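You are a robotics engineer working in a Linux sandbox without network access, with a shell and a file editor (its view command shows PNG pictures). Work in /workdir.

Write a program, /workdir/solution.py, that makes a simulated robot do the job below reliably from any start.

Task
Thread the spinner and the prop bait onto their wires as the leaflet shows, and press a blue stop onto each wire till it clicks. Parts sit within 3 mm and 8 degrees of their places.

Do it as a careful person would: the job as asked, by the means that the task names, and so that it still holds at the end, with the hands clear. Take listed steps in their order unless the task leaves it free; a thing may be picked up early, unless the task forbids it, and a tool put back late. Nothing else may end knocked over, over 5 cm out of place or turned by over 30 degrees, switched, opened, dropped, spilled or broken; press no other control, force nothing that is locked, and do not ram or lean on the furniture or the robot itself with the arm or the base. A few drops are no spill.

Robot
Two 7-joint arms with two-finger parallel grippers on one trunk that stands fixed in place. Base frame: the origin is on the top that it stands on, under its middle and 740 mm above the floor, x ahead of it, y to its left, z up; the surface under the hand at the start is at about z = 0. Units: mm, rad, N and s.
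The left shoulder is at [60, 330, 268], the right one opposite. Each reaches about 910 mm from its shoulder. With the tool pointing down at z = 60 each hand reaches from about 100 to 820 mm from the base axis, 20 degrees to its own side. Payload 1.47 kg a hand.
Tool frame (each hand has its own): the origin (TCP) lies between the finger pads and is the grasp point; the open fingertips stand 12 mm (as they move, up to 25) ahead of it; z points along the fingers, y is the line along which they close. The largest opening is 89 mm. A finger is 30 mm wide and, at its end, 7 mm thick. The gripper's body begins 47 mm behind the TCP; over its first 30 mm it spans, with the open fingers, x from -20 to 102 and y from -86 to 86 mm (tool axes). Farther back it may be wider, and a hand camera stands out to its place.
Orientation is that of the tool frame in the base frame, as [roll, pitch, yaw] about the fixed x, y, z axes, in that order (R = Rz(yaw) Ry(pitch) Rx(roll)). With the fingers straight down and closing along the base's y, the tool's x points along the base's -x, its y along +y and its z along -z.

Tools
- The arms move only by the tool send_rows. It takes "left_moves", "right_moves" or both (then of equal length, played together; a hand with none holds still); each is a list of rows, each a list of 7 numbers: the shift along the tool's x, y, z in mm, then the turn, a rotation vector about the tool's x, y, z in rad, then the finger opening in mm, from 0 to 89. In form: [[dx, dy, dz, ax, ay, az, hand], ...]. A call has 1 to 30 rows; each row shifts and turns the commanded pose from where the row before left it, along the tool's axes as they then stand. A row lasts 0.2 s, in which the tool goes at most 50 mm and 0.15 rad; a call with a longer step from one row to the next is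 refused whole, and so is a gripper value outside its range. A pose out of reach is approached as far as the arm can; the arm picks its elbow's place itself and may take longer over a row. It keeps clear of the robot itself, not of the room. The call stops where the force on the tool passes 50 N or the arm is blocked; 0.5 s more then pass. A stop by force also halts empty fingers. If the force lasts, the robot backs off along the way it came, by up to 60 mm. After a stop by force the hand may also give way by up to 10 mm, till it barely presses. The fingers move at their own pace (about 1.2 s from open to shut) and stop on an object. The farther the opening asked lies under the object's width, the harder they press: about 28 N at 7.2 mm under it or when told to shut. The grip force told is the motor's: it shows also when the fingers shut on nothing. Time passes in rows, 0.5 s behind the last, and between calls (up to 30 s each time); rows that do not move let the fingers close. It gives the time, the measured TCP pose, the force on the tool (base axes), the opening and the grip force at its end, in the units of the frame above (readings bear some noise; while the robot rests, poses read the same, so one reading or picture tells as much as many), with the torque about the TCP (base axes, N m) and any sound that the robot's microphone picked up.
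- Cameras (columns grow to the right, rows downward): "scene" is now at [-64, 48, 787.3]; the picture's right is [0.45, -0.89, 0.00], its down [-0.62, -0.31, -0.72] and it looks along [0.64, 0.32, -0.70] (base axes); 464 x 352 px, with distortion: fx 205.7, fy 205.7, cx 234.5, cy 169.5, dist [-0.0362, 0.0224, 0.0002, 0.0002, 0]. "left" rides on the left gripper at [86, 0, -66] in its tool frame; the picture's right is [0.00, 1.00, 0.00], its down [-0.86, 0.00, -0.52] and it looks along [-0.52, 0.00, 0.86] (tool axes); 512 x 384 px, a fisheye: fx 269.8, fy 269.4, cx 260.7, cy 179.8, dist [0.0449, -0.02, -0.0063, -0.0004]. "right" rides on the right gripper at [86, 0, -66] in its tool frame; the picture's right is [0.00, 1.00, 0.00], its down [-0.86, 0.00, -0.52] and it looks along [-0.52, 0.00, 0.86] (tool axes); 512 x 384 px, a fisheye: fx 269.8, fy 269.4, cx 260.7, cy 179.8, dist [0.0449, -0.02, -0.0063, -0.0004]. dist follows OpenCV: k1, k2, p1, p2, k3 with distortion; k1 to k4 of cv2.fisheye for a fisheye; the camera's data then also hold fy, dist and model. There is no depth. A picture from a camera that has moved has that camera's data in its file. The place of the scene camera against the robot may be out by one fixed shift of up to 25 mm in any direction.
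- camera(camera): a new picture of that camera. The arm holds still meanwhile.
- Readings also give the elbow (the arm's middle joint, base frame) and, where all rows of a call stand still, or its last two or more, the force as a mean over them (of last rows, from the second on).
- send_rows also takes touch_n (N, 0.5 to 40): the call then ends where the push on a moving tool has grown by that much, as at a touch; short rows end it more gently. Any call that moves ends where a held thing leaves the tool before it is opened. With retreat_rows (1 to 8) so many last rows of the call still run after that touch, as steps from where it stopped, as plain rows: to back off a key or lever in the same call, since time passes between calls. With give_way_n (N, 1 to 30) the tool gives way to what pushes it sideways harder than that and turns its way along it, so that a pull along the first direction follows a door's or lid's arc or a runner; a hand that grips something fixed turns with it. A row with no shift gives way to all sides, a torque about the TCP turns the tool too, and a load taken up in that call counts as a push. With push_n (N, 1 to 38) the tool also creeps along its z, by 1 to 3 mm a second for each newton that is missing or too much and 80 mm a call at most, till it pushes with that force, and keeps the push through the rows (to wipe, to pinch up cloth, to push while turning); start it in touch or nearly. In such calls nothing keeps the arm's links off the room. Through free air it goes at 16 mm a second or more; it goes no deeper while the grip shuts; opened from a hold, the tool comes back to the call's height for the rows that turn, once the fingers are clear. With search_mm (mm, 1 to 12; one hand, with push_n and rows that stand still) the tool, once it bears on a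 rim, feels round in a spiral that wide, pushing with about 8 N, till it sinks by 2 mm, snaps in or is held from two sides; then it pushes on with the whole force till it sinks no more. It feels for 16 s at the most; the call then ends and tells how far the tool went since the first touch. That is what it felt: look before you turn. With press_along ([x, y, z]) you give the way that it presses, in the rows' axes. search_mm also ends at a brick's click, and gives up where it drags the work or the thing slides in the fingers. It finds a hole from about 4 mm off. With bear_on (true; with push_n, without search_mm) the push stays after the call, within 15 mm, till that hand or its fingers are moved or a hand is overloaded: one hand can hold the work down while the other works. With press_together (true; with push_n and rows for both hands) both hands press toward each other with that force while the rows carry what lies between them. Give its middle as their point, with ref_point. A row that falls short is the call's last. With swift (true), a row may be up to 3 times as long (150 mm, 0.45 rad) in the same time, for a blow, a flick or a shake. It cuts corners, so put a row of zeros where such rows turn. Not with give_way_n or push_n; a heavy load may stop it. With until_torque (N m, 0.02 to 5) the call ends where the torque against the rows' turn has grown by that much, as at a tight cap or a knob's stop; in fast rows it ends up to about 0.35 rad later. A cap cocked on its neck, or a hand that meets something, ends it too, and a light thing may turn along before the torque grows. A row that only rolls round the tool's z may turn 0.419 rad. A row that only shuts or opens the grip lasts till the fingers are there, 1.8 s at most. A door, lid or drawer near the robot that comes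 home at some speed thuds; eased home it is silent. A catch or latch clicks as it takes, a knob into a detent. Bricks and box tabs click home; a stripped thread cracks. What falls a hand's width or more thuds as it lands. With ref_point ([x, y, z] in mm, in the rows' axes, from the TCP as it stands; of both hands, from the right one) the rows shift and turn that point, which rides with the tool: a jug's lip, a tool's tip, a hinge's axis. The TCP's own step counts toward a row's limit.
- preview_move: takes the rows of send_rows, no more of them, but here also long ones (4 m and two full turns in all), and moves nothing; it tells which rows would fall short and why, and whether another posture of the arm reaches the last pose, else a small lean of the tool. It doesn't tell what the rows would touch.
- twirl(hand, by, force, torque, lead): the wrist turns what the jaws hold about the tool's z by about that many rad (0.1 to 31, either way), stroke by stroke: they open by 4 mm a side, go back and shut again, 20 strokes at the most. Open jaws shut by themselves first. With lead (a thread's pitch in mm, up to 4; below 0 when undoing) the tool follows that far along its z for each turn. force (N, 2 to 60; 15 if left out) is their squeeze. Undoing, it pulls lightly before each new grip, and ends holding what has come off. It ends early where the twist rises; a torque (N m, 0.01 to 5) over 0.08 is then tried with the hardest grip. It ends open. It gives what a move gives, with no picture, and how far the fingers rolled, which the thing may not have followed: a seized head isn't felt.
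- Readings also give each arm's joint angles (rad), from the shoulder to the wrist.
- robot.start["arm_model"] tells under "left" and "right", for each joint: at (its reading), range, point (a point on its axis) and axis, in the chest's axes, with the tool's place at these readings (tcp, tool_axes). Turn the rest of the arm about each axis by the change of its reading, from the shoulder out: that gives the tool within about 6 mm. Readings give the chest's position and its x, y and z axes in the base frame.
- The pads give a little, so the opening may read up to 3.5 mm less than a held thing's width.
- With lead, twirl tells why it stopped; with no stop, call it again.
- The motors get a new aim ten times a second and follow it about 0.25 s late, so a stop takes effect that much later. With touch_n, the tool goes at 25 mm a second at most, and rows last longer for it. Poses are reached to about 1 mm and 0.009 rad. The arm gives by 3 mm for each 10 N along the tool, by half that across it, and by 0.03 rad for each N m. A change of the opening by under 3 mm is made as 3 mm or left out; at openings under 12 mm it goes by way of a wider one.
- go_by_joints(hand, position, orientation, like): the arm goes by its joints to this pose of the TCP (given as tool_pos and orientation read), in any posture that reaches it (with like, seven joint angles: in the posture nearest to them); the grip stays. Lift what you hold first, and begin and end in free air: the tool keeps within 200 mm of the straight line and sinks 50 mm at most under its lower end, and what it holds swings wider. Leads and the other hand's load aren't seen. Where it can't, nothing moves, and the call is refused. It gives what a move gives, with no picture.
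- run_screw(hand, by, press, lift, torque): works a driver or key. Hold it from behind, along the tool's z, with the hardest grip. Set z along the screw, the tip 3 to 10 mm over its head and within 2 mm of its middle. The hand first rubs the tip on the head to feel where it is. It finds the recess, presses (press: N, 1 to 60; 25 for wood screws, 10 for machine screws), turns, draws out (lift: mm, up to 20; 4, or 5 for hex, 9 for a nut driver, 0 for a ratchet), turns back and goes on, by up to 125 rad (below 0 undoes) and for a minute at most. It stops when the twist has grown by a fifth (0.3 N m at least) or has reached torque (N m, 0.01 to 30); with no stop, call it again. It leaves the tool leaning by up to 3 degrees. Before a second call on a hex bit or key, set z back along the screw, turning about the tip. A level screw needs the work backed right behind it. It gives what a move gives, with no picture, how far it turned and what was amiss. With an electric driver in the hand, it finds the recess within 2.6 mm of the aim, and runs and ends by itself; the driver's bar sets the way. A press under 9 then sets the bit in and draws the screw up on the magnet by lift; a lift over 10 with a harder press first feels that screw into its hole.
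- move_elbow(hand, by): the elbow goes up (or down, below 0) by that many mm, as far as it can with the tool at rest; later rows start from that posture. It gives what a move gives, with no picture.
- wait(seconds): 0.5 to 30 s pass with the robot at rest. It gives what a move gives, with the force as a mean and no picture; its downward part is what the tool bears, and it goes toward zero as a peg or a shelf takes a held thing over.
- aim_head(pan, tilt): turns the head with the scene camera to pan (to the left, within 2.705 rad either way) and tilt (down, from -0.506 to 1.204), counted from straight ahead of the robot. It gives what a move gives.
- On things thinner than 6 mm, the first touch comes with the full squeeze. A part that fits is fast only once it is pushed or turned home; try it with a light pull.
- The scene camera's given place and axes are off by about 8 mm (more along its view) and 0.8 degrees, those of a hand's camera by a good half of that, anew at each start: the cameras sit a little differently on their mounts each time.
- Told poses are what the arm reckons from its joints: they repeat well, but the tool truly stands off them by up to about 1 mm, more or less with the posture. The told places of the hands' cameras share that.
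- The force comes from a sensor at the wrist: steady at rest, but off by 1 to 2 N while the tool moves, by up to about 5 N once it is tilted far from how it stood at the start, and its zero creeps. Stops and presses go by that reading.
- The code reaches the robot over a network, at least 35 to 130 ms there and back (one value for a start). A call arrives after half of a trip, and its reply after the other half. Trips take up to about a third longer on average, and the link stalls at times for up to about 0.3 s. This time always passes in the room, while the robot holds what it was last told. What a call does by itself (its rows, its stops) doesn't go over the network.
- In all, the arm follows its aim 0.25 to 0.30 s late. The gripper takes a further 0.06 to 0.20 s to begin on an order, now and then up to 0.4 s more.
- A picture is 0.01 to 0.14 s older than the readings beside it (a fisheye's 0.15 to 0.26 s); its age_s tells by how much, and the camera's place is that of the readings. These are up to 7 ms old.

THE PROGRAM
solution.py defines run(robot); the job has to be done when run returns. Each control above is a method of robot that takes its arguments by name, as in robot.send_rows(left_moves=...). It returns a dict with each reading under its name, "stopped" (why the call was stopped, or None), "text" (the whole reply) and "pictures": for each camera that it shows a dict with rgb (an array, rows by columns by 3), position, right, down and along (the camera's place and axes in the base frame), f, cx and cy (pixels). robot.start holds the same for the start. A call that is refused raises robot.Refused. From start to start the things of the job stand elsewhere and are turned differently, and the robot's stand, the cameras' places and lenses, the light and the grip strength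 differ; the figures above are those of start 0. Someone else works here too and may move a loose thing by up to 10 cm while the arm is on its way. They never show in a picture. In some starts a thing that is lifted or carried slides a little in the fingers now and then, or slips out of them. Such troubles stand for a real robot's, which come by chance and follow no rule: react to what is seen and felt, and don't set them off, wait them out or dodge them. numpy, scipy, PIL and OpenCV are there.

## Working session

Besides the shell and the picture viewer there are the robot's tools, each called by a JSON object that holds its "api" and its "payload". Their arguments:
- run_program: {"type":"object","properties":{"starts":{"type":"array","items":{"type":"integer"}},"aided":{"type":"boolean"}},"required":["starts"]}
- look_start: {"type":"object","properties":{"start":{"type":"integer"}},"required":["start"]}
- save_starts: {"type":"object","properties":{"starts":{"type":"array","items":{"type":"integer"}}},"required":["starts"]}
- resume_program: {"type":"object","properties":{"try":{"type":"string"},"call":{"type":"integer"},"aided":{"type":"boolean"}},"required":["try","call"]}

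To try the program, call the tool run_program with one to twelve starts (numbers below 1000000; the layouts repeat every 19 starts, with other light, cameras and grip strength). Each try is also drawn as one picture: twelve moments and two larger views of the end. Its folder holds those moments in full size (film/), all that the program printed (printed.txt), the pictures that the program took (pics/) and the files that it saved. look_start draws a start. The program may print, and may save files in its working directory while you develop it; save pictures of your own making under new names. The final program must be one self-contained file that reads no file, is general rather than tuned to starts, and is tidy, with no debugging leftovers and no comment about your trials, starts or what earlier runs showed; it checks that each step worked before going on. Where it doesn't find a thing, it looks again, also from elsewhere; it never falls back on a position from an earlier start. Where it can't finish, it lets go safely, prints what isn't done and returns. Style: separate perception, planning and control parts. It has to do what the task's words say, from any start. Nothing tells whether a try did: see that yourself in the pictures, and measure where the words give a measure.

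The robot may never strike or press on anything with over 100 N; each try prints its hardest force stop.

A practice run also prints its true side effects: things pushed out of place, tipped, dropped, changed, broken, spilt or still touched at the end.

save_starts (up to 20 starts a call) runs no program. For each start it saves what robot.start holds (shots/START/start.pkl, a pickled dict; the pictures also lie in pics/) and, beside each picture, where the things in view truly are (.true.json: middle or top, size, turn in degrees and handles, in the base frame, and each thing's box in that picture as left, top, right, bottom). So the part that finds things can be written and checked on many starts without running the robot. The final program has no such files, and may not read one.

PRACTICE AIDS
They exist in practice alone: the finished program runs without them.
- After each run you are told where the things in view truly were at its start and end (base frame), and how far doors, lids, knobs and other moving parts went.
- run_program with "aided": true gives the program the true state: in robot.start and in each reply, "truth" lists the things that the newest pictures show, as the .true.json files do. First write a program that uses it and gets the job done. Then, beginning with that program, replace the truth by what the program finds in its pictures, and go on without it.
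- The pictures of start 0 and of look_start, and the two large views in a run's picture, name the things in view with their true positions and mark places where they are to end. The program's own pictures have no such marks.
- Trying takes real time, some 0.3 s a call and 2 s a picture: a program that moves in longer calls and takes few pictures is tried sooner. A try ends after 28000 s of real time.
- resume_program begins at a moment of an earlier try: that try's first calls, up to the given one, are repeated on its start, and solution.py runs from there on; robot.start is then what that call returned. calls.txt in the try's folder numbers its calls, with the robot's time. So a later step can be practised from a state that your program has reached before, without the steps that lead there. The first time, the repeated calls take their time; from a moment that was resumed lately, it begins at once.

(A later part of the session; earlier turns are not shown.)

```bash
cd /workdir && cat src/e_view.py src/f_fit.py src/g_plan.py
```

```text
# ======================================================================================
# Perception
# ======================================================================================

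WOOD = np.array([1.24, 1.0, 0.73])
WOOD_CHROMA = np.array([0.075, 0.082])
# For each colour: its hue about the wood's chroma, the hue's tolerance, and how far from the wood it lies.
COLOURS = {"red": (-0.27, 0.28, 0.24), "orange": (0.27, 0.28, 0.17), "brass": (1.40, 0.95, 0.085),
           "yellow": (1.62, 0.40, 0.14), "green": (2.50, 0.45, 0.16), "blue": (-2.05, 0.45, 0.26),
           "plain": (-2.32, 0.60, 0.075)}


def ramp(x, zero, one):
    return np.clip((x - zero) / (one - zero), 0, 1)


def sample(image, pixels):
    """Bilinear samples at (..., 2) pixels; zero outside the picture."""
    flat = np.asarray(pixels, np.float32).reshape(-1, 2)
    grid = np.resize(flat, (len(flat) // 512 + 1, 512, 2))
    values = cv2.remap(image, grid, None, cv2.INTER_LINEAR)
    return values.reshape((-1,) + image.shape[2:])[:len(flat)].reshape(np.shape(pixels)[:-1] + image.shape[2:])


def disc(diameter):
    size = int(diameter) // 2 * 2 + 1
    return cv2.getStructuringElement(cv2.MORPH_ELLIPSE, (size, size))


@dataclass
class Eye:
    """The hand's camera: its seat in the tool frame, and the gains that undo its colour cast."""
    mount: Pose = CAMERA_MOUNT
    gains: np.ndarray = field(default_factory=lambda: np.ones(3))

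    def balance(self, views):
        """Sets the gains so that the bench, which fills the warmer half of the pictures, takes the colour WOOD."""
        pixels = np.vstack([view.raw[20:200:4, 60:-60:4].reshape(-1, 3) for view in views]).astype(float)
        pixels = pixels[pixels[:, 1] > 30]
        cast = np.log(pixels[:, [0, 2]].clip(1) / pixels[:, 1:2])
        warmth = cast[:, 0] - cast[:, 1]
        mode = np.median(cast[warmth > np.median(warmth)], 0)
        for _ in range(4):
            mode = np.median(cast[np.linalg.norm(cast - mode, axis=1) < 0.12], 0)
        self.gains = WOOD / np.exp([mode[0], 0, mode[1]])


class View:
    """One picture of the hand's camera, with the maps that are worked out from it."""

    def __init__(self, picture, tool, opening, eye):
        self.picture = picture
        self.raw = np.asarray(picture["rgb"])
        self.lens = Lens(np.array([picture["f"], picture["fy"]]), np.array([picture["cx"], picture["cy"]]),
                         np.array(picture["dist"]))
        self.tool = tool
        self.opening = opening
        self.eye = eye
        self._members = {}

    def afresh(self):
        """The same view without the maps that were worked out before the camera was known."""
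        return View(self.picture, self.tool, self.opening, self.eye)

    @property
    def camera(self):
        return self.tool @ self.eye.mount

    def project(self, points):
        return self.lens.project(self.camera.local(points))

    def rays(self, pixels):
        return self.lens.rays(pixels) @ self.camera.R.T

    def on_level(self, pixels, z):
        """Where the rays of these pixels meet the level z."""
        rays, origin = self.rays(pixels), self.camera.p
        return origin + rays * ((z - origin[2]) / np.minimum(rays[..., 2], -0.05))[..., None]

    def scale(self, point):
        """Pixels to a mm at this point."""
        return float(self.lens.focal[0] / norm(point - self.camera.p))

    def sees(self, points):
        return sample(self.clear, self.project(points)) > 0.9

    def shadow(self, faces):
        """1 on the pixels that show any of these flat faces, each given by its corners."""
        mask = np.zeros(self.raw.shape[:2], np.float32)
        for corners in faces:
            rim = np.vstack([np.linspace(a, b, 24) for a, b in zip(corners, np.roll(corners, -1, 0))])
            cv2.fillPoly(mask, [np.round(self.project(rim) * 8).astype(np.int32)], 1, shift=3)
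        return mask

    def outline_mask(self, shapes):
        """1 on the pixels within the convex outline of any of these sets of points."""
        mask = np.zeros(self.raw.shape[:2], np.float32)
        for points in shapes:
            cv2.fillConvexPoly(mask, cv2.convexHull(np.round(self.project(points) * 8).astype(np.int32)), 1, shift=3)
        return mask

    @cached_property
    def clear(self):
        """1 where the picture shows the room, 0 on the hand and in the lens's dark corners."""
        boxes = np.concatenate([finger_boxes(self.opening), PALM_BOXES[:1]])
        mask = 1 - self.outline_mask(self.tool.apply(box_corners(boxes)))
        rows, columns = np.indices(mask.shape)
        mask[np.hypot(columns - self.lens.centre[0], rows - self.lens.centre[1]) > 1.04 * self.lens.focal[0]] = 0
        return cv2.erode(mask, disc(3), borderValue=0)

    @cached_property
    def rgb(self):
        return cv2.GaussianBlur(self.raw.astype(np.float32), (0, 0), 0.6) * self.eye.gains.astype(np.float32)

    @cached_property
    def grey(self):
        return self.rgb.mean(2)

    @cached_property
    def light(self):
        return np.log(self.grey + 8)

    @cached_property
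    def ink(self):
        """Thin dark marks."""
        return ramp(cv2.morphologyEx(self.light, cv2.MORPH_BLACKHAT, disc(7)), 0.08, 0.4)

    @cached_property
    def warmth(self):
        """Red less blue: high on wood, nil on grey things however bright."""
        return self.rgb[..., 0] - self.rgb[..., 2]

    @cached_property
    def chroma(self):
        return -np.diff(self.rgb, axis=2) / (self.rgb.sum(2, keepdims=True) + 12)

    @cached_property
    def glints(self):
        """The patches that outshine their surroundings, numbered."""
        around = cv2.medianBlur(self.grey.clip(0, 255).astype(np.uint8), 61) + 8.0
        bright = (self.grey > 1.35 * around) | (self.raw[..., 1] > 225)
        return cv2.connectedComponents(bright.astype(np.uint8))[1].astype(np.float32)

    def _with_glints(self, share):
        """Adds the glints that the colour runs round."""
        rims = cv2.dilate(self.glints, disc(7)).astype(int) * (self.glints == 0)
        ringed = np.bincount(rims.ravel(), share.ravel(), int(self.glints.max()) + 1) > 0.3 * np.bincount(
            rims.ravel(), None, int(self.glints.max()) + 1)
        ringed[0] = False
        return cv2.morphologyEx(np.maximum(share, ringed[self.glints.astype(int)]), cv2.MORPH_CLOSE, disc(5))

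    def member(self, colour):
        """For each pixel, the share that has this colour."""
        if colour not in self._members:
            hue, tolerance, full = COLOURS[colour]
            offset = self.chroma - WOOD_CHROMA
            size = np.linalg.norm(offset, axis=2)
            off_hue = np.abs(wrap(np.arctan2(offset[..., 1], offset[..., 0]) - hue))
            share = ramp(size, 0.25 * full, full) * ramp(off_hue, 1.25 * tolerance, 0.75 * tolerance)
            if colour == "plain":
                share *= ramp(size, 0.2, 0.15)
            if colour == "blue":
                share *= ramp(size, 0.12, 0.16)
            share = share.astype(np.float32)
            if colour in ("brass", "yellow", "green"):
                share = cv2.morphologyEx(self._with_glints(share), cv2.MORPH_OPEN, disc(5))
            self._members[colour] = share.astype(np.float32)
        return self._members[colour]


SWELL_DOUBT = 0.8      # pixels by which blur and light may swell or shrink an outline


def coverage(outline, pixels, blur, swell=0.0):
    """For each pixel, the share that the convex hull of the outline's points covers, swollen by so many pixels."""
    hull = cv2.convexHull(outline.astype(np.float32))[:, 0]
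    if len(hull) < 3:
        return np.zeros(len(pixels), np.float32)
    sides = np.roll(hull, -1, 0) - hull
    normals = (sides[:, ::-1] * [1, -1] / np.maximum(np.hypot(*sides.T), 1e-6)[:, None]).astype(np.float32)
    outside = (normals @ pixels.T - (normals * hull).sum(1)[:, None]).max(0)
    return 0.5 - 0.5 * np.tanh((outside - float(swell)) / blur)


class Patch:
    """The piece of a view round one part, to be compared with the part's outline in some pose."""

    MOUTH = lathe((0, 2.1), around=8)

    def __init__(self, view, kind, middle, hidden=None, margin=4.0):
        self.view, self.kind, self.camera = view, kind, view.camera
        self.scale = view.scale(middle)
        radius = (kind.radius + margin) * self.scale + 3
        step = 1 if radius < 36 else 2
        offsets = np.arange(-int(radius), int(radius) + 1, step)
        grid = np.stack(np.meshgrid(offsets, offsets), -1).reshape(-1, 2)
        grid = (grid[np.hypot(*grid.T) < radius] + np.round(view.project(middle))).astype(np.float32)
        shown = sample(view.clear if hidden is None else view.clear * (1 - hidden), grid) > 0.9
        self.pixels = grid[shown]
        self.colour = sample(view.member(kind.colour), self.pixels)
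        self.plain = sample(view.member("plain"), self.pixels)
        self.weight = step / math.sqrt(0.09 * kind.radius * self.scale)
        self.blur = 0.6 + 0.3 * step

    @cached_property
    def spots(self):
        """Dark spots of a bore's size well inside the part's colour."""
        light = np.log(self.view.rgb.max(2) + 8)
        darkness = cv2.morphologyEx(light, cv2.MORPH_BLACKHAT, disc(max(5, 6 * self.scale)))
        solid = cv2.morphologyEx(self.view.member(self.kind.colour), cv2.MORPH_CLOSE, disc(5 * self.scale))
        inner = cv2.erode(solid, disc(max(3, 3.5 * self.scale)))
        return sample(ramp(darkness, 0.06, 0.25) * inner, self.pixels)

    def _cover(self, seat, points, blur, swell=0.0):
        return coverage(self.view.lens.project(seat.apply(points)), self.pixels, blur, swell)

    def render(self, pose, blur, swell=0.0):
        """What the part covers in its own colour, and what its marks cover."""
        seat = self.camera.inverse() @ pose
        body = np.max([self._cover(seat, piece, blur, swell) for piece in self.kind.pieces], 0)
        marks = np.zeros_like(body)
        for mark in self.kind.marks:
            cover = self._cover(seat, mark, blur)
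            facing = unit(seat.R @ (mark.mean(0) - self.kind.colour_centre)) @ -unit(seat.apply(mark.mean(0)))
            marks = np.maximum(marks, cover * (1 - body * ramp(facing, 0.1, -0.3)))
        return body * (1 - marks), marks

    def mouths(self, pose):
        seat = self.camera.inverse() @ pose
        shown = np.zeros(len(self.pixels), np.float32)
        for end in self.kind.mouths:
            facing = ramp(-end * seat.R[:, 2] @ unit(seat.p), 0.3, 0.6)
            if facing > 0:
                shown += facing * self._cover(seat, self.MOUTH + UP * (self.kind.height / 2 + end * (
                    self.kind.height / 2 - 0.5)), 1.0)
        return shown

    def misfit(self, pose, blur=1.0, swell=0.0):
        body, marks = self.render(pose, self.blur * blur, swell)
        rows = [body - self.colour]
        if self.kind.marks:
            rows.append(0.7 * (marks - self.plain))
        if self.kind.mouths and self.scale > 0.95:
            rows.append(1.5 * (self.mouths(pose) - self.spots))
        return np.concatenate(rows) * self.weight

    def agreement(self, pose):
        """Pixels that both outline and picture give to the part, and pixels that either does."""
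        body, marks = self.render(pose, self.blur)
        near = self.render(pose, 4.0)[0] > 0.12
        seen = np.minimum(self.colour * near, 1 - marks)
        return np.array([np.minimum(body, seen).sum(), np.maximum(body, seen).sum()]) * self.weight ** 2


def descend(residuals, size, steps, rounds):
    """Damped Gauss-Newton from zero; gives the parameters and the sum of squares."""
    x = np.zeros(size)
    r = residuals(x)
    for _ in range(rounds):
        J = np.column_stack([(residuals(x + d) - r) / h for d, h in zip(np.diag(steps), steps)])
        step = -np.linalg.solve(J.T @ J + np.diag(1e-3 / steps ** 2), J.T @ r)
        for share in (1.6, 0.8, 0.25):
            trial = residuals(x + share * step)
            if trial @ trial < r @ r:
                break
        else:
            break
        x, r = x + share * step, trial
        if (np.abs(share * step) < 0.3 * steps).all():
            break
    return x, float(r @ r)


def refine(kind, patches, guess, shift_doubt, turn_doubt, axes=np.eye(3), rounds=6):
    """Fits a part's pose to the patches. The doubts say how far it may leave the guess along and about the axes."""
    middle = guess.apply(kind.middle)
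    doubt = np.concatenate([shift_doubt, turn_doubt, [SWELL_DOUBT]])
    free = np.flatnonzero(doubt > 0)
    steps = np.repeat([0.15, 0.015, 0.15], [3, 3, 1])[free]

    def pose_of(x):
        change = np.zeros(7)
        change[free] = x
        R = turn(axes @ change[3:6]) @ guess.R
        return Pose(middle + axes @ change[:3] - R @ kind.middle, R)

    x = np.zeros(len(free))
    for blur, count in ((2.0, 2), (1.0, rounds)):
        def residuals(dx):
            pose = pose_of(x + dx)
            misfits = [patch.misfit(pose, blur, (x + dx)[-1]) for patch in patches]
            return np.concatenate(misfits + [(x + dx) / doubt[free]])
        dx, cost = descend(residuals, len(free), steps, count)
        x = x + dx
    pose = pose_of(x)
    both, either = np.sum([patch.agreement(pose) for patch in patches], 0)
    return Part(kind, pose, float(both / max(either, 1e-6)), cost)


def resting_axes(kind):
    """The ways in which a part may rest on a level top, each as a list of axes at different turns."""
    def spun(R, period):
        yaws = np.arange(0, period - 0.01, math.pi / 8) if period else [0.0]
        return [turn(UP * yaw) @ R for yaw in yaws]

    ways = {"standing": spun(turn([0, kind.rest_tilt, 0]), kind.yaw_period),
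            "lying": spun(turn([math.pi / 2, 0, 0]), math.pi if kind.either_way_up else 2 * math.pi)}
    if not kind.either_way_up:
        ways["inverted"] = spun(turn([math.pi, 0, 0]) @ turn([0, -kind.rest_tilt, 0]), kind.yaw_period)
    return ways


def fit_resting(kind, patches, centre, rounds=6):
    """The best of a part's resting poses, with the middle of its colour near the centre."""
    fits = []
    for way, choices in resting_axes(kind).items():
        guesses = [Pose(centre - R @ kind.colour_centre, R) for R in choices]
        guesses.sort(key=lambda pose: sum(np.square(patch.misfit(pose, 1.5)).sum() for patch in patches))
        lying = way == "lying"
        lean = 0.2 if kind.winged else 0.03
        for guess in guesses[:2 if lying or kind.winged else 1]:
            doubt = (0.06, 0, 1.0) if lying and not kind.winged else (lean, lean, 1.0 if kind.yaw_period else 0)
            fit = refine(kind, patches, guess, (20, 20, 8), doubt, frame_along(UP, guess.R[:, 0]), rounds)
            fits.append(replace(fit, cost=fit.cost if way == "standing" else 1.15 * fit.cost + 3))
    return min(fits, key=lambda fit: fit.cost)


def flat_pose(place, yaw):
    return Pose(np.array([place[0], place[1], 0.0]), turn(UP * yaw))


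def rim_boxes(half_length, half_width, inner, outer):
    """Four boxes that frame a rectangle, from so far outside its edge to so far."""
    a, b = half_length, half_width
    return [(-a, a, b + inner, b + outer), (-a, a, -b - outer, -b - inner),
            (a + inner, a + outer, -b, b), (-a - outer, -a - inner, -b, b)]


class Plan:
    """The bench seen from straight above, put together from views, on a square grid."""

    def __init__(self, views, centre, half_size, cell):
        self.views, self.cell = views, cell
        ticks = np.arange(-half_size, half_size + cell / 2, cell)
        self.places = np.stack(np.meshgrid(ticks + centre[0], ticks + centre[1]), -1)

    def layer(self, image_of, z):
        """The mean, over the views that show it, of some map of theirs at the level z."""
        points = np.dstack([self.places, np.full(self.places.shape[:2], z)])
        total, weight = 0.0, 1e-3
        for view in self.views:
            pixels = view.project(points)
            steepness = unit(view.camera.p - points)[..., 2]
            share = (sample(view.clear, pixels) > 0.9) * ramp(steepness, 0.45, 0.9)
            total, weight = total + share * sample(image_of(view).astype(np.float32), pixels), weight + share
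        return (total / weight).astype(np.float32)

    def _stencil(self, terms, yaw):
        reach = max(math.hypot(max(abs(box[0]), abs(box[1])), max(abs(box[2]), abs(box[3])))
                    for _, boxes in terms for box in boxes)
        ticks = np.arange(-math.ceil(reach / self.cell), math.ceil(reach / self.cell) + 1) * self.cell
        x, y = np.moveaxis(np.stack(np.meshgrid(ticks, ticks), -1) @ turn(UP * yaw)[:2, :2], -1, 0)
        stencil = np.zeros(x.shape, np.float32)
        for weight, boxes in terms:
            inside = np.any([(x >= a) & (x < b) & (y >= c) & (y < d) for a, b, c, d in boxes], 0)
            stencil += weight * inside / inside.sum()
        return stencil

    def placements(self, pattern, yaws, count=1, apart=0.0):
        """The best places of a pattern as (score, pose). It lists layers, each with weighted sets of boxes."""
        best, best_yaw = np.full(self.places.shape[:2], -np.inf), np.zeros(self.places.shape[:2])
        for yaw in yaws:
            score = sum(cv2.filter2D(layer, -1, self._stencil(terms, yaw), borderType=cv2.BORDER_CONSTANT)
                        for layer, terms in pattern)
            best_yaw[score > best] = yaw
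            best = np.maximum(best, score)
        found = []
        for _ in range(count):
            cell = np.unravel_index(np.argmax(best), best.shape)
            pose = flat_pose(self.places[cell], best_yaw[cell])
            found.append((float(best[cell]), pose))
            local = np.abs((self.places - pose.p[:2]) @ pose.R[:2, :2])
            best[(local < apart).all(-1)] = -np.inf
        return found
```

```bash
cd /workdir && cat src/h_find.py
```

```text
LEAST_BELIEF = 0.68


def trace(image, view, points, directions, reach, ridge=False):
    """Looks across lines for a rising edge, or for a thin line. Gives the pixels found, the normals, the contrast."""
    pixels = view.project(points)
    tangents = unit(view.project(points + 0.1 * directions) - pixels)
    normals = np.stack([-tangents[:, 1], tangents[:, 0]], 1)
    across = np.arange(-reach - 3.5, reach + 3.6, 0.25)
    lines = pixels[:, None] + across[:, None] * normals[:, None]
    profiles = np.mean([sample(image, lines + along * tangents[:, None]) for along in (-1, 0, 1)], 0)
    if ridge:
        left, middle, right = profiles[:, :-24], profiles[:, 12:-12], profiles[:, 24:]
        response = np.linalg.norm(middle - (left + right) / 2, axis=-1) - 0.5 * np.linalg.norm(left - right, axis=-1)
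    else:
        response = 4 * ndimage.gaussian_filter1d(profiles, 2, axis=1, order=1)[:, 12:-12]
    rows, peak = np.arange(len(points)), response.argmax(1)
    inner = np.clip(peak, 1, response.shape[1] - 2)
    a, b, c = (response[rows, inner + k] for k in (-1, 0, 1))
    offset = across[12:-12][inner] + 0.25 * np.clip((a - c) / (2 * (a - 2 * b + c) - 1e-9), -1, 1)
    return pixels + normals * offset[:, None], normals, np.where(peak == inner, b, 0)


@dataclass
class Trace:
    """Model points, in the holder's frame or the tool's, with where one view shows their lines to be."""
    view: View
    points: np.ndarray
    pixels: np.ndarray
    normals: np.ndarray
    doubt: float
    on_hand: bool = False

    def misfit(self, holder_pose, mount):
        seat = mount.inverse() if self.on_hand else (self.view.tool @ mount).inverse() @ holder_pose
        return ((self.view.lens.project(seat.apply(self.points)) - self.pixels) * self.normals).sum(1) / self.doubt


def trace_fingers(view, reach):
    points, directions = finger_outline(view.opening)
    pixels, normals, contrast = trace(view.grey, view, view.tool.apply(points), directions @ view.tool.R.T, reach)
    good = contrast > 6
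    return Trace(view, points[good], pixels[good], normals[good], 0.35, on_hand=True)


def trace_plate(view, holder, reach):
    """The edges of the plate's top, where its grey gives way to the wood that its sides mirror."""
    points, directions = [], []
    for axis, side in itertools.product((0, 1), (1, -1)):
        out = np.eye(3)[axis] * side
        along = np.cross(UP, out)
        spread = np.arange(6 - holder.HALF[1 - axis], holder.HALF[1 - axis] - 5, 6.0)
        points.append(out * holder.HALF[axis] + holder.TOP * UP + np.outer(spread, along))
        directions.append(np.tile(along, (len(spread), 1)))
    points, directions = np.vstack(points), np.vstack(directions)
    world = holder.pose.apply(points)
    pixels, normals, contrast = trace(view.warmth, view, world, directions @ holder.pose.R.T, reach)
    good = (contrast > 3) & (sample(view.clear, pixels + 4 * normals) * sample(view.clear, pixels - 4 * normals) > 0.9)
    good &= sample(view.member("plain"), pixels - 3 * normals) > 0.6
    return Trace(view, points[good], pixels[good], normals[good], 0.9)


def trace_wire(view, holder, wire, bare_from, reach):
    world = holder.on_wire(wire, np.arange(wire.tip - 2, bare_from + 6, -3.0))
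    if len(world):
        steps = np.linalg.norm(view.project(world + UP) - view.project(world), axis=1)
        world = world[view.sees(world) & (steps > 0.22)]
    if not len(world):
        return Trace(view, np.zeros((0, 3)), np.zeros((0, 2)), np.zeros((0, 2)), 1.0)
    pixels, normals, contrast = trace(view.rgb, view, world, np.tile(UP, (len(world), 1)), reach, ridge=True)
    good = (contrast > 9) & (sample(view.clear, pixels + 4 * normals) * sample(view.clear, pixels - 4 * normals) > 0.9)
    return Trace(view, holder.pose.local(world[good]), pixels[good], normals[good], 0.45)


def adjust(traces, holder, mount, mount_doubt):
    """Fits the holder's place, and the camera's seat within its doubt, to the traces."""
    def poses(x):
        return (holder.pose @ flat_pose(x[:2], x[2] / 100), mount @ Pose(x[3:6], turn(x[6:] / 1000)))

    def residuals(x):
        return np.concatenate([line.misfit(*poses(x)) for line in traces] + [x / np.append([9, 9, 9], mount_doubt)])

    fit = least_squares(residuals, np.zeros(9), loss="cauchy", f_scale=1.5, max_nfev=25)
    holder_pose, mount = poses(fit.x)
    return Holder(holder_pose), mount, int((np.abs(fit.fun[:-9]) < 1.5).sum())


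def seat_camera(eye, finger_views):
    """Finds where the camera sits from the fingers that it sees."""
    nowhere = Holder(flat_pose((0, 0), 0))
    start = eye.mount

    def edginess(shift):
        eye.mount = start @ Pose(np.array(shift, float), np.eye(3))
        return sum(np.minimum(trace(view.grey, view, view.tool.apply(finger_outline(view.opening)[0]),
                                    finger_outline(view.opening)[1] @ view.tool.R.T, 2.5)[2], 15).sum()
                   for view in finger_views)

    shift = max(itertools.product(range(-10, 11, 2), range(-10, 11, 2), range(-18, 19, 6)), key=edginess)
    eye.mount = start @ Pose(np.array(shift, float), np.eye(3))
    for reach in (5, 3, 2):
        _, eye.mount, _ = adjust([trace_fingers(view, reach) for view in finger_views], nowhere, eye.mount,
                                 [8, 8, 12, 9, 9, 9])


def measure_holder(scene, views, finger_views=()):
    """Fits the holder to its edges and wires, and with views of the fingers the camera's seat as well.

    Gives the holder and the number of points that bear it out."""
    holder, eye, support = scene.holder, views[0].eye, 0
    for reach in (6, 3, 2):
        traces = [trace_plate(view, holder, reach) for view in views]
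        if reach < 6:
            traces += [trace_wire(view, holder, wire, scene.stack_top(wire), reach + 0.5)
                       for view in views for wire in WIRES]
        traces += [trace_fingers(view, 2) for view in finger_views]
        holder, mount, support = adjust(traces, holder, eye.mount, [6, 6, 6, 12, 12, 12] if finger_views else [1e-3] * 6)
        if finger_views:
            eye.mount = mount
    return holder, support


def find_holder(plan, yaws):
    """The plate is a grey oblong in the wood, with two dark clamps. Which end is which is left open."""
    plain = plan.layer(lambda view: view.member("plain"), Holder.TOP)
    x, y = Holder.HALF
    terms = [(1.0, rim_boxes(x - 8, y - 8, 0, 8)), (0.5, [(-x, x, -y, y)]), (-1.0, rim_boxes(x, y, 2, 10))]
    score, pose = plan.placements([(plain, terms)], yaws)[0]
    return Holder(pose) if score > 0.95 else None


def orient_holder(holder, views):
    """Turns the holder so that the labels lie toward its -y, and the wire that stands higher toward its x."""
    def evidence(pose):
        labels = pose.apply(np.vstack([grid_points(np.arange(x - 20, x + 20), np.arange(-32, -25), [Holder.TOP])
                                       for x in (-50, 50)]))
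        stub = Holder(pose).on_wire(PROP_BAIT, np.arange(SPINNER.tip + 3, PROP_BAIT.tip - 1, 2.0))
        ink = [sample(view.ink, view.project(labels)).mean() for view in views if view.sees(labels).mean() > 0.9]
        line = [np.minimum(trace(view.rgb, view, stub, np.tile(UP, (len(stub), 1)), 1.5, True)[2], 20).mean()
                for view in views if view.sees(stub).all()]
        return np.median(ink or [0]) / 0.3, np.median(line or [0]) / 40

    turned = holder.pose @ flat_pose((0, 0), math.pi)
    return Holder(max((holder.pose, turned), key=lambda pose: sum(evidence(pose))))


def find_boards(plan):
    """Boards are lighter than the bench and cast a shadow on it. Gives the job's own, and another job's."""
    def relief(view):
        fine = np.clip(view.light - cv2.GaussianBlur(view.light, (0, 0), 6), -0.08, 0.08)
        return fine * (1 - cv2.dilate(view.member("plain"), disc(5)))

    def oblongs(half, count):
        terms = [(sign / 2, rim_boxes(*half, *band)[pair]) for sign, band in ((1, (-6, 0)), (-1, (0, 6)))
                 for pair in (slice(0, 2), slice(2, 4))]
        found = plan.placements([(layer, terms)], np.arange(0, math.pi, 0.025), count, (230, 115))
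        return [pose for score, pose in found if score > 0.05]

    layer, boards = plan.layer(relief, Board.TOP), []
    for pose in oblongs(Board.HALF, 2):
        choices = [Board(pose @ flat_pose((0, 0), yaw), *pattern) for yaw in (0, math.pi) for pattern in Board.PATTERNS]
        boards.append(max(choices, key=lambda board: pin_evidence(board, plan.views)))
        layer[boards[-1].covers(np.dstack([plan.places, layer]), 10)] = 0
    return boards, next((OtherBoard(pose) for pose in oblongs(OtherBoard.HALF, 1)), None)


def pin_evidence(board, views):
    total = 0.0
    for place in board.pin_places(Board.TOP + 4):
        dots = [sample(cv2.dilate(view.ink, disc(7)), view.project(place)) for view in views if view.sees(place)]
        total += min(0.3, np.median(dots or [0.1])) - 0.1
    return total


def find_leaflet(plan):
    """The leaflet's front edge parts the wood from paper with print on it."""
    plain = plan.layer(lambda view: view.member("plain"), 0)
    wood = plan.layer(lambda view: ramp(np.linalg.norm(view.chroma - WOOD_CHROMA, axis=2), 0.07, 0.04), 0)
    ink = plan.layer(lambda view: view.ink * view.member("plain"), 0)
    w = Leaflet.HALF_WIDTH
    pattern = [(plain, [(1.0, [(-w, w, 0, 12)])]),
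               (wood, [(1.0, [(-w, w, -12, 0)]), (0.3, [(-w - 20, -w, 0, 10), (w, w + 20, 0, 10)])]),
               (np.minimum(cv2.blur(ink, (15, 15)), 0.05), [(12.0, [(-w, w, 30, 110)])])]
    score, pose = plan.placements(pattern, np.arange(0, 2 * math.pi, 0.03))[0]
    return Leaflet(pose) if score > 2.15 else None


def find_cloth(plan):
    """Points over any broad heap of blue cloth."""
    heap = cv2.morphologyEx((plan.layer(lambda view: view.member("blue"), 40) > 0.35).astype(np.uint8),
                            cv2.MORPH_OPEN, disc(40 / plan.cell))
    places = plan.places[::2, ::2][heap[::2, ::2] > 0]
    return np.vstack([np.column_stack([places, np.full(len(places), z)]) for z in (45, 90)])


def find_scene(views, shoulder, finger_views):
    """All but the parts; None if the holder is not in the views. Also refines the camera's seat."""
    centre = np.mean([view.camera.p for view in views], 0) + [40, 0, 0]
    fine, coarse = Plan(views, centre, 440, 2.0), Plan(views, centre, 440, 3.0)
    holder = find_holder(fine, np.arange(0, math.pi, 0.04))
    if holder is None:
        return None
    scene = Scene(holder, [], None, find_leaflet(coarse), find_cloth(coarse))
    scene.holder = orient_holder(measure_holder(scene, views)[0], views)
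    scene.holder = measure_holder(scene, views, finger_views)[0]
    scene.boards, scene.other_board = find_boards(fine)
    return scene


def find_holder_again(scene, views):
    """The holder where it was or, if it has been moved, near by; None if the views do not show it."""
    if not views:
        return None
    holder, support = measure_holder(scene, views)
    DBG('support', support)
    if support < 45:
        found = find_holder(Plan(views, scene.holder.pose.p, 220, 2.0), scene.holder.yaw + np.arange(-1.5, 1.5, 0.04))
        if found:
            holder, support = measure_holder(replace(scene, holder=found), views)
    return holder if support >= 45 else None


def hidden_for(kind, view, scene):
    """Where a view shows threaded parts, or cannot tell this kind of part from what lies behind it."""
    mask = cv2.dilate(view.outline_mask([part.pose.apply(part.kind.outline) for part in scene.threaded()]), disc(5))
    if kind.colour == "plain":
        mask = np.maximum(mask, view.shadow(scene.holder.faces + (scene.leaflet.faces if scene.leaflet else [])))
    return mask


def spots_of(kind, views, scene):
    """Places where several views agree on a blob of the part's colour and size."""
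    maps = [cv2.GaussianBlur(view.member(kind.colour), (0, 0), 1.5) for view in views]
    section = ConvexHull(kind.skin[:, :2]).volume
    spots = []
    for view in views:
        mask = view.member(kind.colour) * view.clear * (1 - hidden_for(kind, view, scene))
        if scene.leaflet:
            mask *= 1 - view.shadow(scene.leaflet.faces)
        mask = cv2.morphologyEx((mask > 0.5).astype(np.uint8), cv2.MORPH_OPEN, disc(3))
        _, _, stats, centres = cv2.connectedComponentsWithStats(cv2.morphologyEx(mask, cv2.MORPH_CLOSE, disc(3)))
        for area, pixel in zip(stats[1:, cv2.CC_STAT_AREA], centres[1:]):
            foot = view.on_level(pixel, 0)
            heights = np.arange(3, 48, 2.0)
            places = np.array([view.on_level(pixel, z) for z in heights])
            size = area / view.scale(foot) ** 2
            if not 0.2 * section < size < 5 * section or unit(view.camera.p - foot)[2] < 0.5:
                continue
            seen = np.array([other.sees(places) for other in views])
            shares = np.array([sample(share, other.project(places)) for other, share in zip(views, maps)])
            support = (shares * seen).sum(0) / (seen.sum(0) + 0.3)
            best = np.argmax(support - 0.002 * np.abs(heights - scene.ground(foot) - kind.colour_centre[2]))
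            if support[best] > 0.3:
                spots.append((support[best] * min(3, seen[:, best].sum()), places[best]))
    kept = []
    for _, place in sorted(spots, key=lambda spot: -spot[0]):
        foreign = scene.other_board is not None and scene.other_board.covers(place)
        if not foreign and all(norm((place - other)[:2]) > 0.5 * kind.radius + 6 for other in kept):
            kept.append(place)
    return kept


def patches_of(kind, views, middle, scene, most=4):
    """Patches from the views that show this place best."""
    ring = middle + kind.radius * 0.7 * np.array([heading(a) for a in np.arange(0, 6, 0.8)] + [UP * 0])
    shown = [(view.sees(ring).mean(), view) for view in views]
    shown = sorted((pair for pair in shown if pair[0] > 0.5), key=lambda pair: -pair[0] * pair[1].scale(middle))
    patches = [Patch(view, kind, middle, hidden_for(kind, view, scene)) for _, view in shown[:most]]
    return [patch for patch in patches if len(patch.pixels) > 20]


def belief(part, scene):
    """How well a fit bears out that this is the part, and that it rests on the bench or on what the job uses."""
    above = np.percentile(part.skin[:, 2] - scene.ground(part.skin), 1)
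    leeway = 12.0 if part.kind is PROPELLER else 4.0
    return float(part.match / part.kind.usual_match - 0.04 * max(0.0, above - leeway, -above - 8))


def find_parts(kinds, views, scene, known=()):
    """The likeliest parts of these kinds, as many of each as it is listed, apart from those already known."""
    def taken(place, parts):
        return any(cKDTree(part.skin).query(place)[0] < 5 or norm(part.middle - place) < 11 for part in parts)

    fits = []
    for kind in dict.fromkeys(kinds):
        for place in spots_of(kind, views, scene):
            patches = [] if taken(place, known) else patches_of(kind, views, place, scene)
            if patches:
                fits.append(fit_resting(kind, patches, place, rounds=3))
    wanted, parts = list(kinds), []
    for fit in sorted(fits, key=lambda fit: -belief(fit, scene)):
        if fit.kind in wanted and belief(fit, scene) > LEAST_BELIEF and not taken(fit.middle, parts + list(known)):
            wanted.remove(fit.kind)
            parts.append(settled(fit, scene))
    return parts


def settled(part, scene):
    """A part that stands nearly straight is set straight, and one that is nearly on a top is set on it."""
    R, sign = part.pose.R, np.sign(part.axis[2])
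    if not part.kind.rest_tilt and angle_between(part.axis, sign * UP) < (0.14 if part.kind.winged else 0.09):
        R = turn_onto(part.axis, sign * UP) @ R
    part = replace(part, pose=Pose(part.middle - R @ part.kind.middle, R))
    above = part.skin[:, 2].min() - scene.ground(part.middle)
    on_pin = any((np.linalg.norm(board.pin_places(0)[:, :2] - part.middle[:2], axis=1) < 6).any()
                 for board in scene.boards)
    if on_pin and part.kind is PROPELLER:
        above -= Board.PROPELLER_SEAT
    elif on_pin and above > 2:
        above -= Board.STUB
    DBG('settled', part.kind.name, 'above', round(float(above), 1))
    return replace(part, pose=part.pose.shifted(-above * UP)) if -7 < above < 3.5 else part


def find_again(part, views, scene):
    """The part from close by, if the newest view still shows it where it was."""
    centre = part.pose.apply(part.kind.colour_centre)
    places = [place for place in spots_of(part.kind, views, scene) if norm((place - centre)[:2]) < 9]
    for place in places + [centre]:
        patches = patches_of(part.kind, views, place, scene, most=len(views))
        if patches:
            fit = fit_resting(part.kind, patches, place)
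            newest = [patch.agreement(fit.pose) for patch in patches if patch.view is views[-1]]
            DBG('again', fit.kind.name, fit.middle, fit.axis, round(belief(fit, scene), 2), [round(float(b / e), 2) for b, e in newest], len(patches))
            if belief(fit, scene) > LEAST_BELIEF and all(both > 0.6 * fit.kind.usual_match * either for both, either in newest):
                return settled(fit, scene)
    return None


def find_in_hand(kind, held, view, scene):
    """Where the part sits between the fingers, in the tool frame; None if the view does not show it."""
    guess = view.tool @ held
    middle = guess.apply(kind.middle)
    axes = frame_along(middle - view.camera.p, view.tool.R[:, 0])
    hidden = hidden_for(kind, view, scene) if kind.colour == "plain" else None
    wide = Patch(view, kind, middle, hidden, margin=12.0)
    if len(wide.pixels) < 50:
        return None
    slides = [guess.shifted(axes[:, 0] * d) for d in sorted(np.arange(-10, 11, 2.0), key=abs)]
    guess = min(slides, key=lambda pose: np.square(wide.misfit(pose, 1.5)).sum())
    patch = Patch(view, kind, guess.apply(kind.middle), hidden)
    if patch.agreement(guess)[1] < 0.3 * patch.weight ** 2 * (kind.grip_width * patch.scale / 2) ** 2 * math.pi:
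        return None
    fit = refine(kind, [patch], guess, (5, 0.3, 0), (0, 0.03, 0), axes)
    DBG('in hand', (view.tool.inverse() @ fit.pose).apply(kind.middle) - held.apply(kind.middle), rotvec_of(held.R @ (view.tool.inverse() @ fit.pose).R.T).round(2), round(fit.match, 2))
    return view.tool.inverse() @ fit.pose if fit.match > 0.62 * kind.usual_match else None


def find_yaw(part, views):
    """The turn of a threaded blade or propeller about its wire, from the edges along its wings."""
    def edginess(yaw):
        pose, total = Pose(part.pose.p, turn(UP * yaw)), 0.0
        for view, wing in itertools.product(views, part.kind.pieces[1:]):
            rim = pose.apply(wing[:24])
            along = unit(view.project(np.roll(rim, -1, 0)) - view.project(np.roll(rim, 1, 0)))
            pixels, across = view.project(rim), along[:, ::-1] * [1, -1]
            step = np.linalg.norm(sample(view.rgb, pixels + 1.3 * across) - sample(view.rgb, pixels - 1.3 * across), axis=1)
            outer = np.hypot(wing[:24, 0], wing[:24, 1]) > 10
            total += (np.sqrt(np.minimum(step, 50)) - 2.5)[outer & view.sees(rim)].sum()
        return total

    return max(np.arange(0, part.kind.yaw_period, 0.02), key=edginess)
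```

```bash
cd /workdir && cat src/k_kinematics.py src/l_space.py src/m_planner.py
```

```text
# ======================================================================================
# Planning
# ======================================================================================

class Kinematics:
    """One arm's chain, worked on many postures at once."""

    def __init__(self, model, chest):
        self.at = np.array(model["at"])
        self.low, self.high = np.array(model["range"]).T
        self.points = chest.apply(model["point"])
        self.axes = unit(np.array(model["axis"]) @ chest.R.T)
        axes = Rotation.from_matrix(np.array(model["tool_axes"]).T).as_matrix()
        self.tool = chest @ Pose(np.array(model["tcp"]), axes)
        self.shoulder = self.points[0]
        self._skew = np.array([np.cross(np.eye(3), a) for a in self.axes])

    def chain(self, q):
        """Joint points (n, 7, 3), joint axes (n, 7, 3), tool places (n, 3) and tool axes (n, 3, 3)."""
        change = np.atleast_2d(q) - self.at
        R, t = np.tile(np.eye(3), (len(change), 1, 1)), np.zeros((len(change), 3))
        points, axes = [], []
        for i, K in enumerate(self._skew):
            points.append(R @ self.points[i] + t)
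            axes.append(R @ self.axes[i])
            a = change[:, i, None, None]
            R = R @ (np.eye(3) + np.sin(a) * K + (1 - np.cos(a)) * (K @ K))
            t = points[-1] - R @ self.points[i]
        return np.stack(points, 1), np.stack(axes, 1), R @ self.tool.p + t, R @ self.tool.R

    def pose(self, q):
        _, _, p, R = self.chain(q)
        return Pose(p[0], R[0])

    def jacobian(self, points, axes, p):
        return np.concatenate([np.cross(axes, p[:, None] - points) / 300, axes], 2).transpose(0, 2, 1)

    def solve(self, p, R, q, rounds=40, margin=0.06):
        """Postures near q for the tool poses (p, R), and which of them get there."""
        q = np.array(np.atleast_2d(q), float)
        p, R = np.broadcast_to(p, (len(q), 3)), np.broadcast_to(R, (len(q), 3, 3))
        done = np.zeros(len(q), bool)
        for _ in range(rounds):
            live = np.flatnonzero(~done)
            if not len(live):
                break
            points, axes, tool_p, tool_R = self.chain(q[live])
            error = np.hstack([(p[live] - tool_p) / 300, rotvec_of(R[live] @ tool_R.transpose(0, 2, 1))])
            size = np.linalg.norm(error, axis=1)
            done[live] = size < 1e-3
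            J = self.jacobian(points, axes, tool_p)
            damping = (1e-4 + 0.05 * size * size)[:, None, None] * np.eye(6)
            step = (J.transpose(0, 2, 1) @ np.linalg.solve(J @ J.transpose(0, 2, 1) + damping, error[..., None]))[..., 0]
            step *= np.minimum(1, 0.5 / np.maximum(np.abs(step).max(1), 1e-9))[:, None]
            q[live] = np.clip(q[live] + step, self.low + margin, self.high - margin)
        return q, done

    def dexterity(self, q):
        """The Jacobian's least singular value: near 0 the arm cannot move some way."""
        points, axes, p, _ = self.chain(q)
        return np.linalg.svd(self.jacobian(points, axes, p), compute_uv=False)[:, -1]

    def seeds(self, place):
        """Postures to start a search from: the elbow up and swung to either side, the wrist in its several ways."""
        azimuth = azimuth_of(place - self.shoulder)
        wrists = ((0, 0.5, 0), (0, -0.6, 0), (1.5, 0.8, -1.5), (-1.5, 0.8, 1.5),
                  (0, 0.8, 2.5), (0, 0.8, -2.5), (1.5, 0.8, 1.5), (-1.5, 0.8, -1.5))
        return np.array([(swing - azimuth, 0.3, -swing, 2.0, *wrist)
                         for swing in (-1.0, -0.5, 0.0, 0.5, 1.0) for wrist in wrists])


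def segment_distance(points, a, b):
    """Distances (n, m) of m points from n segments."""
    ab = (b - a)[:, None]
    ap = points[None] - a[:, None]
    along = np.clip((ap * ab).sum(-1) / np.maximum((ab * ab).sum(-1), 1e-9), 0, 1)
    return np.linalg.norm(ap - along[..., None] * ab, axis=-1)


class Space:
    """What stands on the bench, as points on its surfaces, and the room that is left for the arm."""

    PALM_MARGIN = 4.0

    def __init__(self, kinematics, points):
        self.kinematics = kinematics
        self.points = points
        self.tree = cKDTree(points)
        self.coarse = self._thinned(points, 5.0)
        self.tall = self._thinned(points[points[:, 2] > 45], 12.0)

    @staticmethod
    def _thinned(points, cell):
        points = points[np.argsort(-points[:, 2])]
        return points[np.unique(np.floor(points / cell), axis=0, return_index=True)[1]]

    def finger_room(self, tool, opening):
        near = self.points[self.tree.query_ball_point(tool.apply([0, 0, -10]), 45 + opening / 2 + 20)]
        if not len(near):
            return 20.0
        return float(min(20.0, box_distance(tool.local(near), finger_boxes(opening)).min()))

    def palm_room(self, tool, opening):
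        boxes = np.concatenate([PALM_BOXES, finger_boxes(opening)[[3, 7]]])
        room = tool.apply(box_corners(boxes).reshape(-1, 3))[:, 2].min()
        local = tool.local(self.coarse)
        near = local[(np.abs(local - [25, 0, -110]) < [110, 110, 105]).all(1)]
        if len(near):
            room = min(room, box_distance(near, boxes).min())
        return float(min(20.0, room - self.PALM_MARGIN))

    def hand_room(self, tool, opening):
        return min(self.finger_room(tool, opening), self.palm_room(tool, opening))

    def arm_room(self, q):
        """For each posture, how far the links from the shoulder to the flange stay from everything."""
        points, axes, p, R = self.kinematics.chain(q)
        shoulder, elbow, wrist = points[:, 1], points[:, 3], points[:, 5]
        forearm = wrist + axes[:, 4] * 260
        head, flange = p - 255 * R[:, :, 2], p - 195 * R[:, :, 2]
        across = 28 * axes[:, 5]
        links = [(shoulder, elbow, 75), (elbow, forearm, 62), (forearm, wrist + axes[:, 4] * 90, 56),
                 (forearm, wrist, 46), (wrist - across, wrist + across, 47),
                 (wrist, head, 46), (wrist, flange, 43), (head, flange, 42)]
        room = np.full(len(p), np.inf)
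        for a, b, radius in links:
            room = np.minimum(room, np.minimum(a[:, 2], b[:, 2]) - radius - 20)
            if len(self.tall) and min(a[:, 2].min(), b[:, 2].min()) < self.tall[:, 2].max() + radius + 40:
                room = np.minimum(room, segment_distance(self.tall, a, b).min(1) - radius)
        return np.minimum(room, 40.0)


TRAVEL_HEIGHT = 300.0
BORE_LEAN = math.radians(46)        # at this lean the camera looks straight down the bore of a held part
FLOOR_GAP = 1.7                     # between the fingers and what the part rests on


def raised(pose, z=TRAVEL_HEIGHT):
    return Pose(np.array([pose.p[0], pose.p[1], max(z, pose.p[2])]), pose.R)


def facing(tool):
    """The level direction toward the camera's side of the hand."""
    return unit(np.cross(UP, tool.R[:, 1]) * [1, 1, 0])


def holding(held, foot, yaw):
    """The tool pose that holds a part upright with its foot there."""
    return Pose(foot, turn(UP * yaw)) @ held.inverse()


def cheapest(candidates, appraise, tries=40):
    """The best plan from (least cost, candidate) pairs; appraise gives (further cost, plan) or None."""
    best, best_cost = None, math.inf
    for cost, candidate in sorted(candidates, key=lambda pair: pair[0]):
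        if cost >= best_cost - 0.4 or tries <= 0:
            break
        result = appraise(candidate)
        if result is not None:
            tries -= 1 if result[1] is None else 6
            if result[1] is not None and cost + result[0] < best_cost:
                best, best_cost = result[1], cost + result[0]
    return best, best_cost


@dataclass(frozen=True)
class Grasp:
    tool: Pose
    held: Pose              # the part in the tool frame
    width: float
    opening: float
    hover: Pose = None
    aside: Pose = None      # a second place to look from
    posture: np.ndarray = None


@dataclass(frozen=True)
class Threading:
    yaw: float              # of the part
    lowest: float           # how far down the hand can carry the part's foot
    lookouts: tuple
    posture: np.ndarray


@dataclass(frozen=True)
class Stroke:
    """Tool poses to go through, from a posture at travelling height over the first."""
    poses: tuple
    posture: np.ndarray


class Planner:
    """Chooses poses and postures that the arm reaches and that keep it clear of what is on the bench."""

    def __init__(self, kinematics, scene, joints, but=None):
        self.kinematics, self.scene, self.joints = kinematics, scene, joints
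        self.space = Space(kinematics, scene.obstacles(but))
        self.tool = kinematics.pose(joints)

    def off_radial(self, tool):
        return abs(wrap(azimuth_of(facing(tool)) - azimuth_of(tool.p - self.kinematics.shoulder)))

    def posture(self, poses):
        """(cost, posture): the best posture over the first pose from which the arm can go through them all."""
        kinematics, high = self.kinematics, raised(poses[0])
        wrist = high.p - 255 * high.R[:, 2] - kinematics.shoulder
        if norm(wrist) > 800:
            return 0.0, None
        first, good = kinematics.solve(high.p, high.R, np.vstack([self.joints, kinematics.seeds(high.p)]), 40, 0.2)
        first = first[good]
        first = first[np.unique(np.round(first / 0.25), axis=0, return_index=True)[1]]
        cost, q = 0.12 * np.abs(first - self.joints).sum(1), first
        for pose in (high,) + tuple(poses):
            if not len(q):
                break
            previous, (q, good) = q, kinematics.solve(pose.p, pose.R, q, 25, 0.1)
            strain = (15 * np.maximum(0, 0.2 - kinematics.dexterity(q)) + 2 * np.maximum(0, q[:, 3] - 2.7)
                      + np.maximum(0, 520 - kinematics.chain(q)[0][:, 3, 2]) / 150)
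            cost = cost + (strain + 0.3 * np.abs(q - previous).sum(1)) / math.sqrt(len(poses) + 1)
            good &= (self.space.arm_room(q) > 10) & (np.abs(q - previous).max(1) < 1.3)
            first, q, cost = first[good], q[good], cost[good]
        return (float(cost.min()), first[cost.argmin()]) if len(first) else (0.0, None)

    def swing_is_clear(self, posture):
        """Whether the arm stays high and clear while its joints turn evenly to this posture."""
        q = np.linspace(self.joints, posture, 24)
        _, _, p, R = self.kinematics.chain(q)
        return (p[:, 2].min() > 255 and self.space.arm_room(q).min() > 5
                and all(self.space.palm_room(Pose(*pose), 40) > 10 for pose in zip(p, R)))

    def way_room(self, a, b, opening):
        count = int(norm(b.p - a.p) / 14) + 2
        return min(self.space.hand_room(a.toward(b, share), opening) for share in np.linspace(0, 1, count))

    # ---- picking ----

    @staticmethod
    def pad_points(R, height, width, opening):
        """Places on the pads for the part, as (margin to the pad's edge, point), that keep the fingers off the floor."""
        slope_x, slope_y, slope_z = R[2]
        spare = height - FLOOR_GAP - abs(slope_y) * (opening / 2 + 7)
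        even = min(7.0, spare / (abs(slope_x) - slope_z))
        for x in (even - PAD_HALF_WIDTH, 5 - PAD_HALF_WIDTH, -4.0, PAD_HALF_WIDTH - even):
            depth = min(7.0, (spare - PAD_HALF_WIDTH * abs(slope_x) - x * slope_x) / -slope_z)
            margin = min(depth, PAD_HALF_WIDTH - abs(x))
            if margin > 2.7:
                yield margin, np.array([x, 0.0, tip_reach(width) - depth])

    def _grasps(self, part, pose, point, R, width, cost):
        """(cost, grasp) for the ways to take the part at this point with these tool axes."""
        if R[2, 2] > -0.4:
            return
        height = point[2] - part.skin[:, 2].min()
        for slack, slack_cost in ((14, 0.0), (7, 0.7)):
            for margin, pad in self.pad_points(R, height, width, width + slack):
                tool = Pose(point - R @ pad, R)
                stays = 0.0 if self.tool.gap(tool)[1] < 0.12 and norm((self.tool.p - tool.p)[:2]) < 15 else 1.0
                yield (cost + slack_cost + stays + 0.25 * (7 - margin) + 0.02 * (pad[0] + PAD_HALF_WIDTH)
                       + 1.2 * self.off_radial(tool) * math.hypot(R[0, 2], R[1, 2]) + 2 * abs(R[2, 1]),
                       Grasp(tool, tool.inverse() @ pose, width, width + slack))

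    def _approach(self, grasp, part):
        """(cost, grasp with its way in), or None where the hand has no room."""
        tool, opening = grasp.tool, grasp.opening
        own = np.vstack([grasp.held.apply(part.kind.skin)])
        if self.space.hand_room(tool, opening) < 0.9 or box_distance(own, finger_boxes(grasp.width + 2)).min() < -0.5:
            return None
        lowest = tool.apply(box_corners(finger_boxes(opening)).reshape(-1, 3))[:, 2].min()
        hover = tool.shifted(UP * max(35.0, part.skin[:, 2].max() + 16 - lowest))
        room = min(self.way_room(tool.shifted(4 * UP), hover, opening), self.way_room(hover, raised(hover), opening) - 2)
        if room < 1.2:
            return None
        for offset in (-55 * facing(tool), 50 * tool.R[:, 1], -50 * tool.R[:, 1], 45 * UP):
            aside = hover.shifted(offset + 15 * UP)
            if min(self.way_room(raised(hover), aside, opening), self.way_room(aside, hover, opening)) > 5:
                cost, posture = self.posture((hover, aside, tool))
                if posture is not None:
                    return cost + 0.5 * max(0.0, 5.5 - room), replace(grasp, hover=hover, aside=aside, posture=posture)
                if self.posture((hover, tool))[1] is None:
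                    break
        return 0.0, None

    def grasp(self, part, wire):
        """A grasp from which the part can be threaded, or None."""
        kind, candidates, threadings = part.kind, [], {}
        for pose in part.both_ways:
            reference = -UP if abs(part.axis[2]) < 0.6 else part.middle - self.kinematics.shoulder
            first = azimuth_of(pose.R.T @ reference)
            spins = (0.0, math.pi) if kind.winged else first + np.arange(24) * math.pi / 12
            for spin, lean in itertools.product(spins, np.radians((10, 22, 34, 46, 58, 70, 80, 90, 100))):
                candidates += self._grasps(part, pose, pose.apply(kind.grip_height * UP), pose.R @ tool_axes(spin, lean),
                                           kind.grip_width, 4 * abs(lean - BORE_LEAN))

        def appraise(grasp):
            result = self._approach(grasp, part)
            if result is None or result[1] is None:
                return result
            key = np.round(np.append(grasp.held.R[:, :] if kind.yaw_period else grasp.held.R[:, 2], grasp.held.p / 9), 1)
            if key.tobytes() not in threadings:
                threadings[key.tobytes()] = self.threading(kind, grasp.held, grasp.opening, wire)
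            threading, cost = threadings[key.tobytes()]
            return result[0] + cost, result[1] if threading else None

        return cheapest(candidates, appraise, 60 if kind is HEAD else 30)[0]

    # ---- threading ----

    def lookouts(self, tool, opening):
        """Two places behind and beside this one to see the wire from, with wood behind a held part if that can be."""
        holder, good = self.scene.holder, []
        for back, side in itertools.product((70, 45, 100, 10), (50, -50, 75, -75)):
            pose = tool.shifted(side * tool.R[:, 1] - back * facing(tool))
            eye, pad = pose.apply(CAMERA_MOUNT.p), pose.apply([-10, 0, 20])
            behind = eye + (pad - eye) * (eye[2] - holder.TOP) / max(eye[2] - pad[2], 30)
            grey = holder.covers(behind, 24) or (self.scene.leaflet and self.scene.leaflet.pose.local(behind)[1] > -24)
            good.append((bool(grey), len(good), side, pose))
        chosen = []
        for _, _, side, pose in sorted(good, key=lambda entry: entry[:2]):
            if all(side * other < 0 for other, _ in chosen) and self.way_room(pose, tool, opening) > 6:
                chosen.append((side, pose))
        return tuple(pose for _, pose in reversed(chosen))

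    def over_wires(self, kind, held, wire, yaw):
        """The tool pose that holds the part over its wire, clear of both tips."""
        hang = max(0.0, -kind.outline[:, 2].min(), -held.local(box_corners(finger_boxes(20)[:1])[0])[:, 2].min())
        return holding(held, self.scene.holder.on_wire(wire, PROP_BAIT.tip + hang + 12), yaw)

    def threading(self, kind, held, opening, wire):
        """(plan or None, cost) for bringing a held part down its wire."""
        holder = self.scene.holder
        seat = wire.tip - STOP_DEPTH if kind is STOP else self.scene.stack_top(wire)
        candidates = []
        for step in range(24):
            yaw = holder.yaw + step * math.pi / 12
            askew = abs(wrap(yaw - holder.yaw, kind.yaw_period)) if kind.yaw_period else 0.0
            askew_cost = (askew > 0.1) * 1.2 + askew * (0.5 if kind.winged else 4.0)
            candidates.append((askew_cost + 0.7 * self.off_radial(self.over_wires(kind, held, wire, yaw)), yaw))

        def appraise(yaw):
            over, lowest = self.over_wires(kind, held, wire, yaw), math.inf
            for z in np.linspace(wire.tip + 10, seat, int((wire.tip + 10 - seat) / 4) + 2):
                tool = holding(held, holder.on_wire(wire, z), yaw)
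                if self.space.palm_room(tool, opening) < 4 or min(
                        self.space.finger_room(tool, width) for width in (kind.grip_width, opening)) < 0.4:
                    break
                lowest = z
            if lowest > max(seat, wire.tip - 14) + 1:
                return None
            lookouts = self.lookouts(over, opening)
            if len(lookouts) < 2:
                return None
            cost, posture = self.posture(lookouts + (over, holding(held, holder.on_wire(wire, lowest), yaw)))
            return cost + (lowest - seat) / 40, posture if posture is None else Threading(yaw, lowest, lookouts, posture)

        return cheapest(candidates, appraise, 20)

    def pressing(self, wire):
        """Two lookouts and the pose with the shut fingertips straight over the wire's stop."""
        top = self.scene.holder.on_wire(wire, PROP_BAIT.tip + STOP.height + 8 + tip_reach(0))
        radial = azimuth_of(top - self.kinematics.shoulder)

        def appraise(azimuth):
            over = Pose(top, tool_axes(azimuth, 0.0))
            poses = tuple(over.shifted(side * over.R[:, 1] + 25 * facing(over)) for side in (55, -55)) + (over,)
            cost, posture = self.posture(poses + (over.shifted(-35 * UP),))
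            return cost, posture if posture is None else Stroke(poses, posture)

        return cheapest([(0.4 * abs(a), radial + a) for a in np.arange(-3, 3.1, 0.5)], appraise)[0]

    # ---- looking ----

    def viewing(self, place, azimuth, slant, distance):
        """A stroke to where the camera sees the place from this far, looking along the azimuth and so far off plumb."""
        camera = place + distance * (math.cos(slant) * UP - math.sin(slant) * heading(azimuth))

        def appraise(pose):
            if self.way_room(pose, raised(pose), 0) < 12 or pose.apply([-15, 0, 25])[2] < 20:
                return None
            cost, posture = self.posture((pose,))
            return cost, posture if posture is None else Stroke((pose,), posture)

        candidates = []
        for turn_by, lean in itertools.product(np.arange(-6, 6) * math.pi / 6, np.radians((0, 15, 31, 46, 60))):
            R = tool_axes(azimuth + turn_by, lean)
            pose = Pose(camera - R @ CAMERA_MOUNT.p, R)
            x, y, z = unit((pose @ CAMERA_MOUNT).local(place))
            if z > 0.75 and -0.45 < y < (0.02 if abs(x) < 0.3 else 0.3):
                candidates.append((4 * (1 - z) + self.off_radial(pose) * math.sin(lean), pose))
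        return cheapest(candidates, appraise, 16)[0]
```

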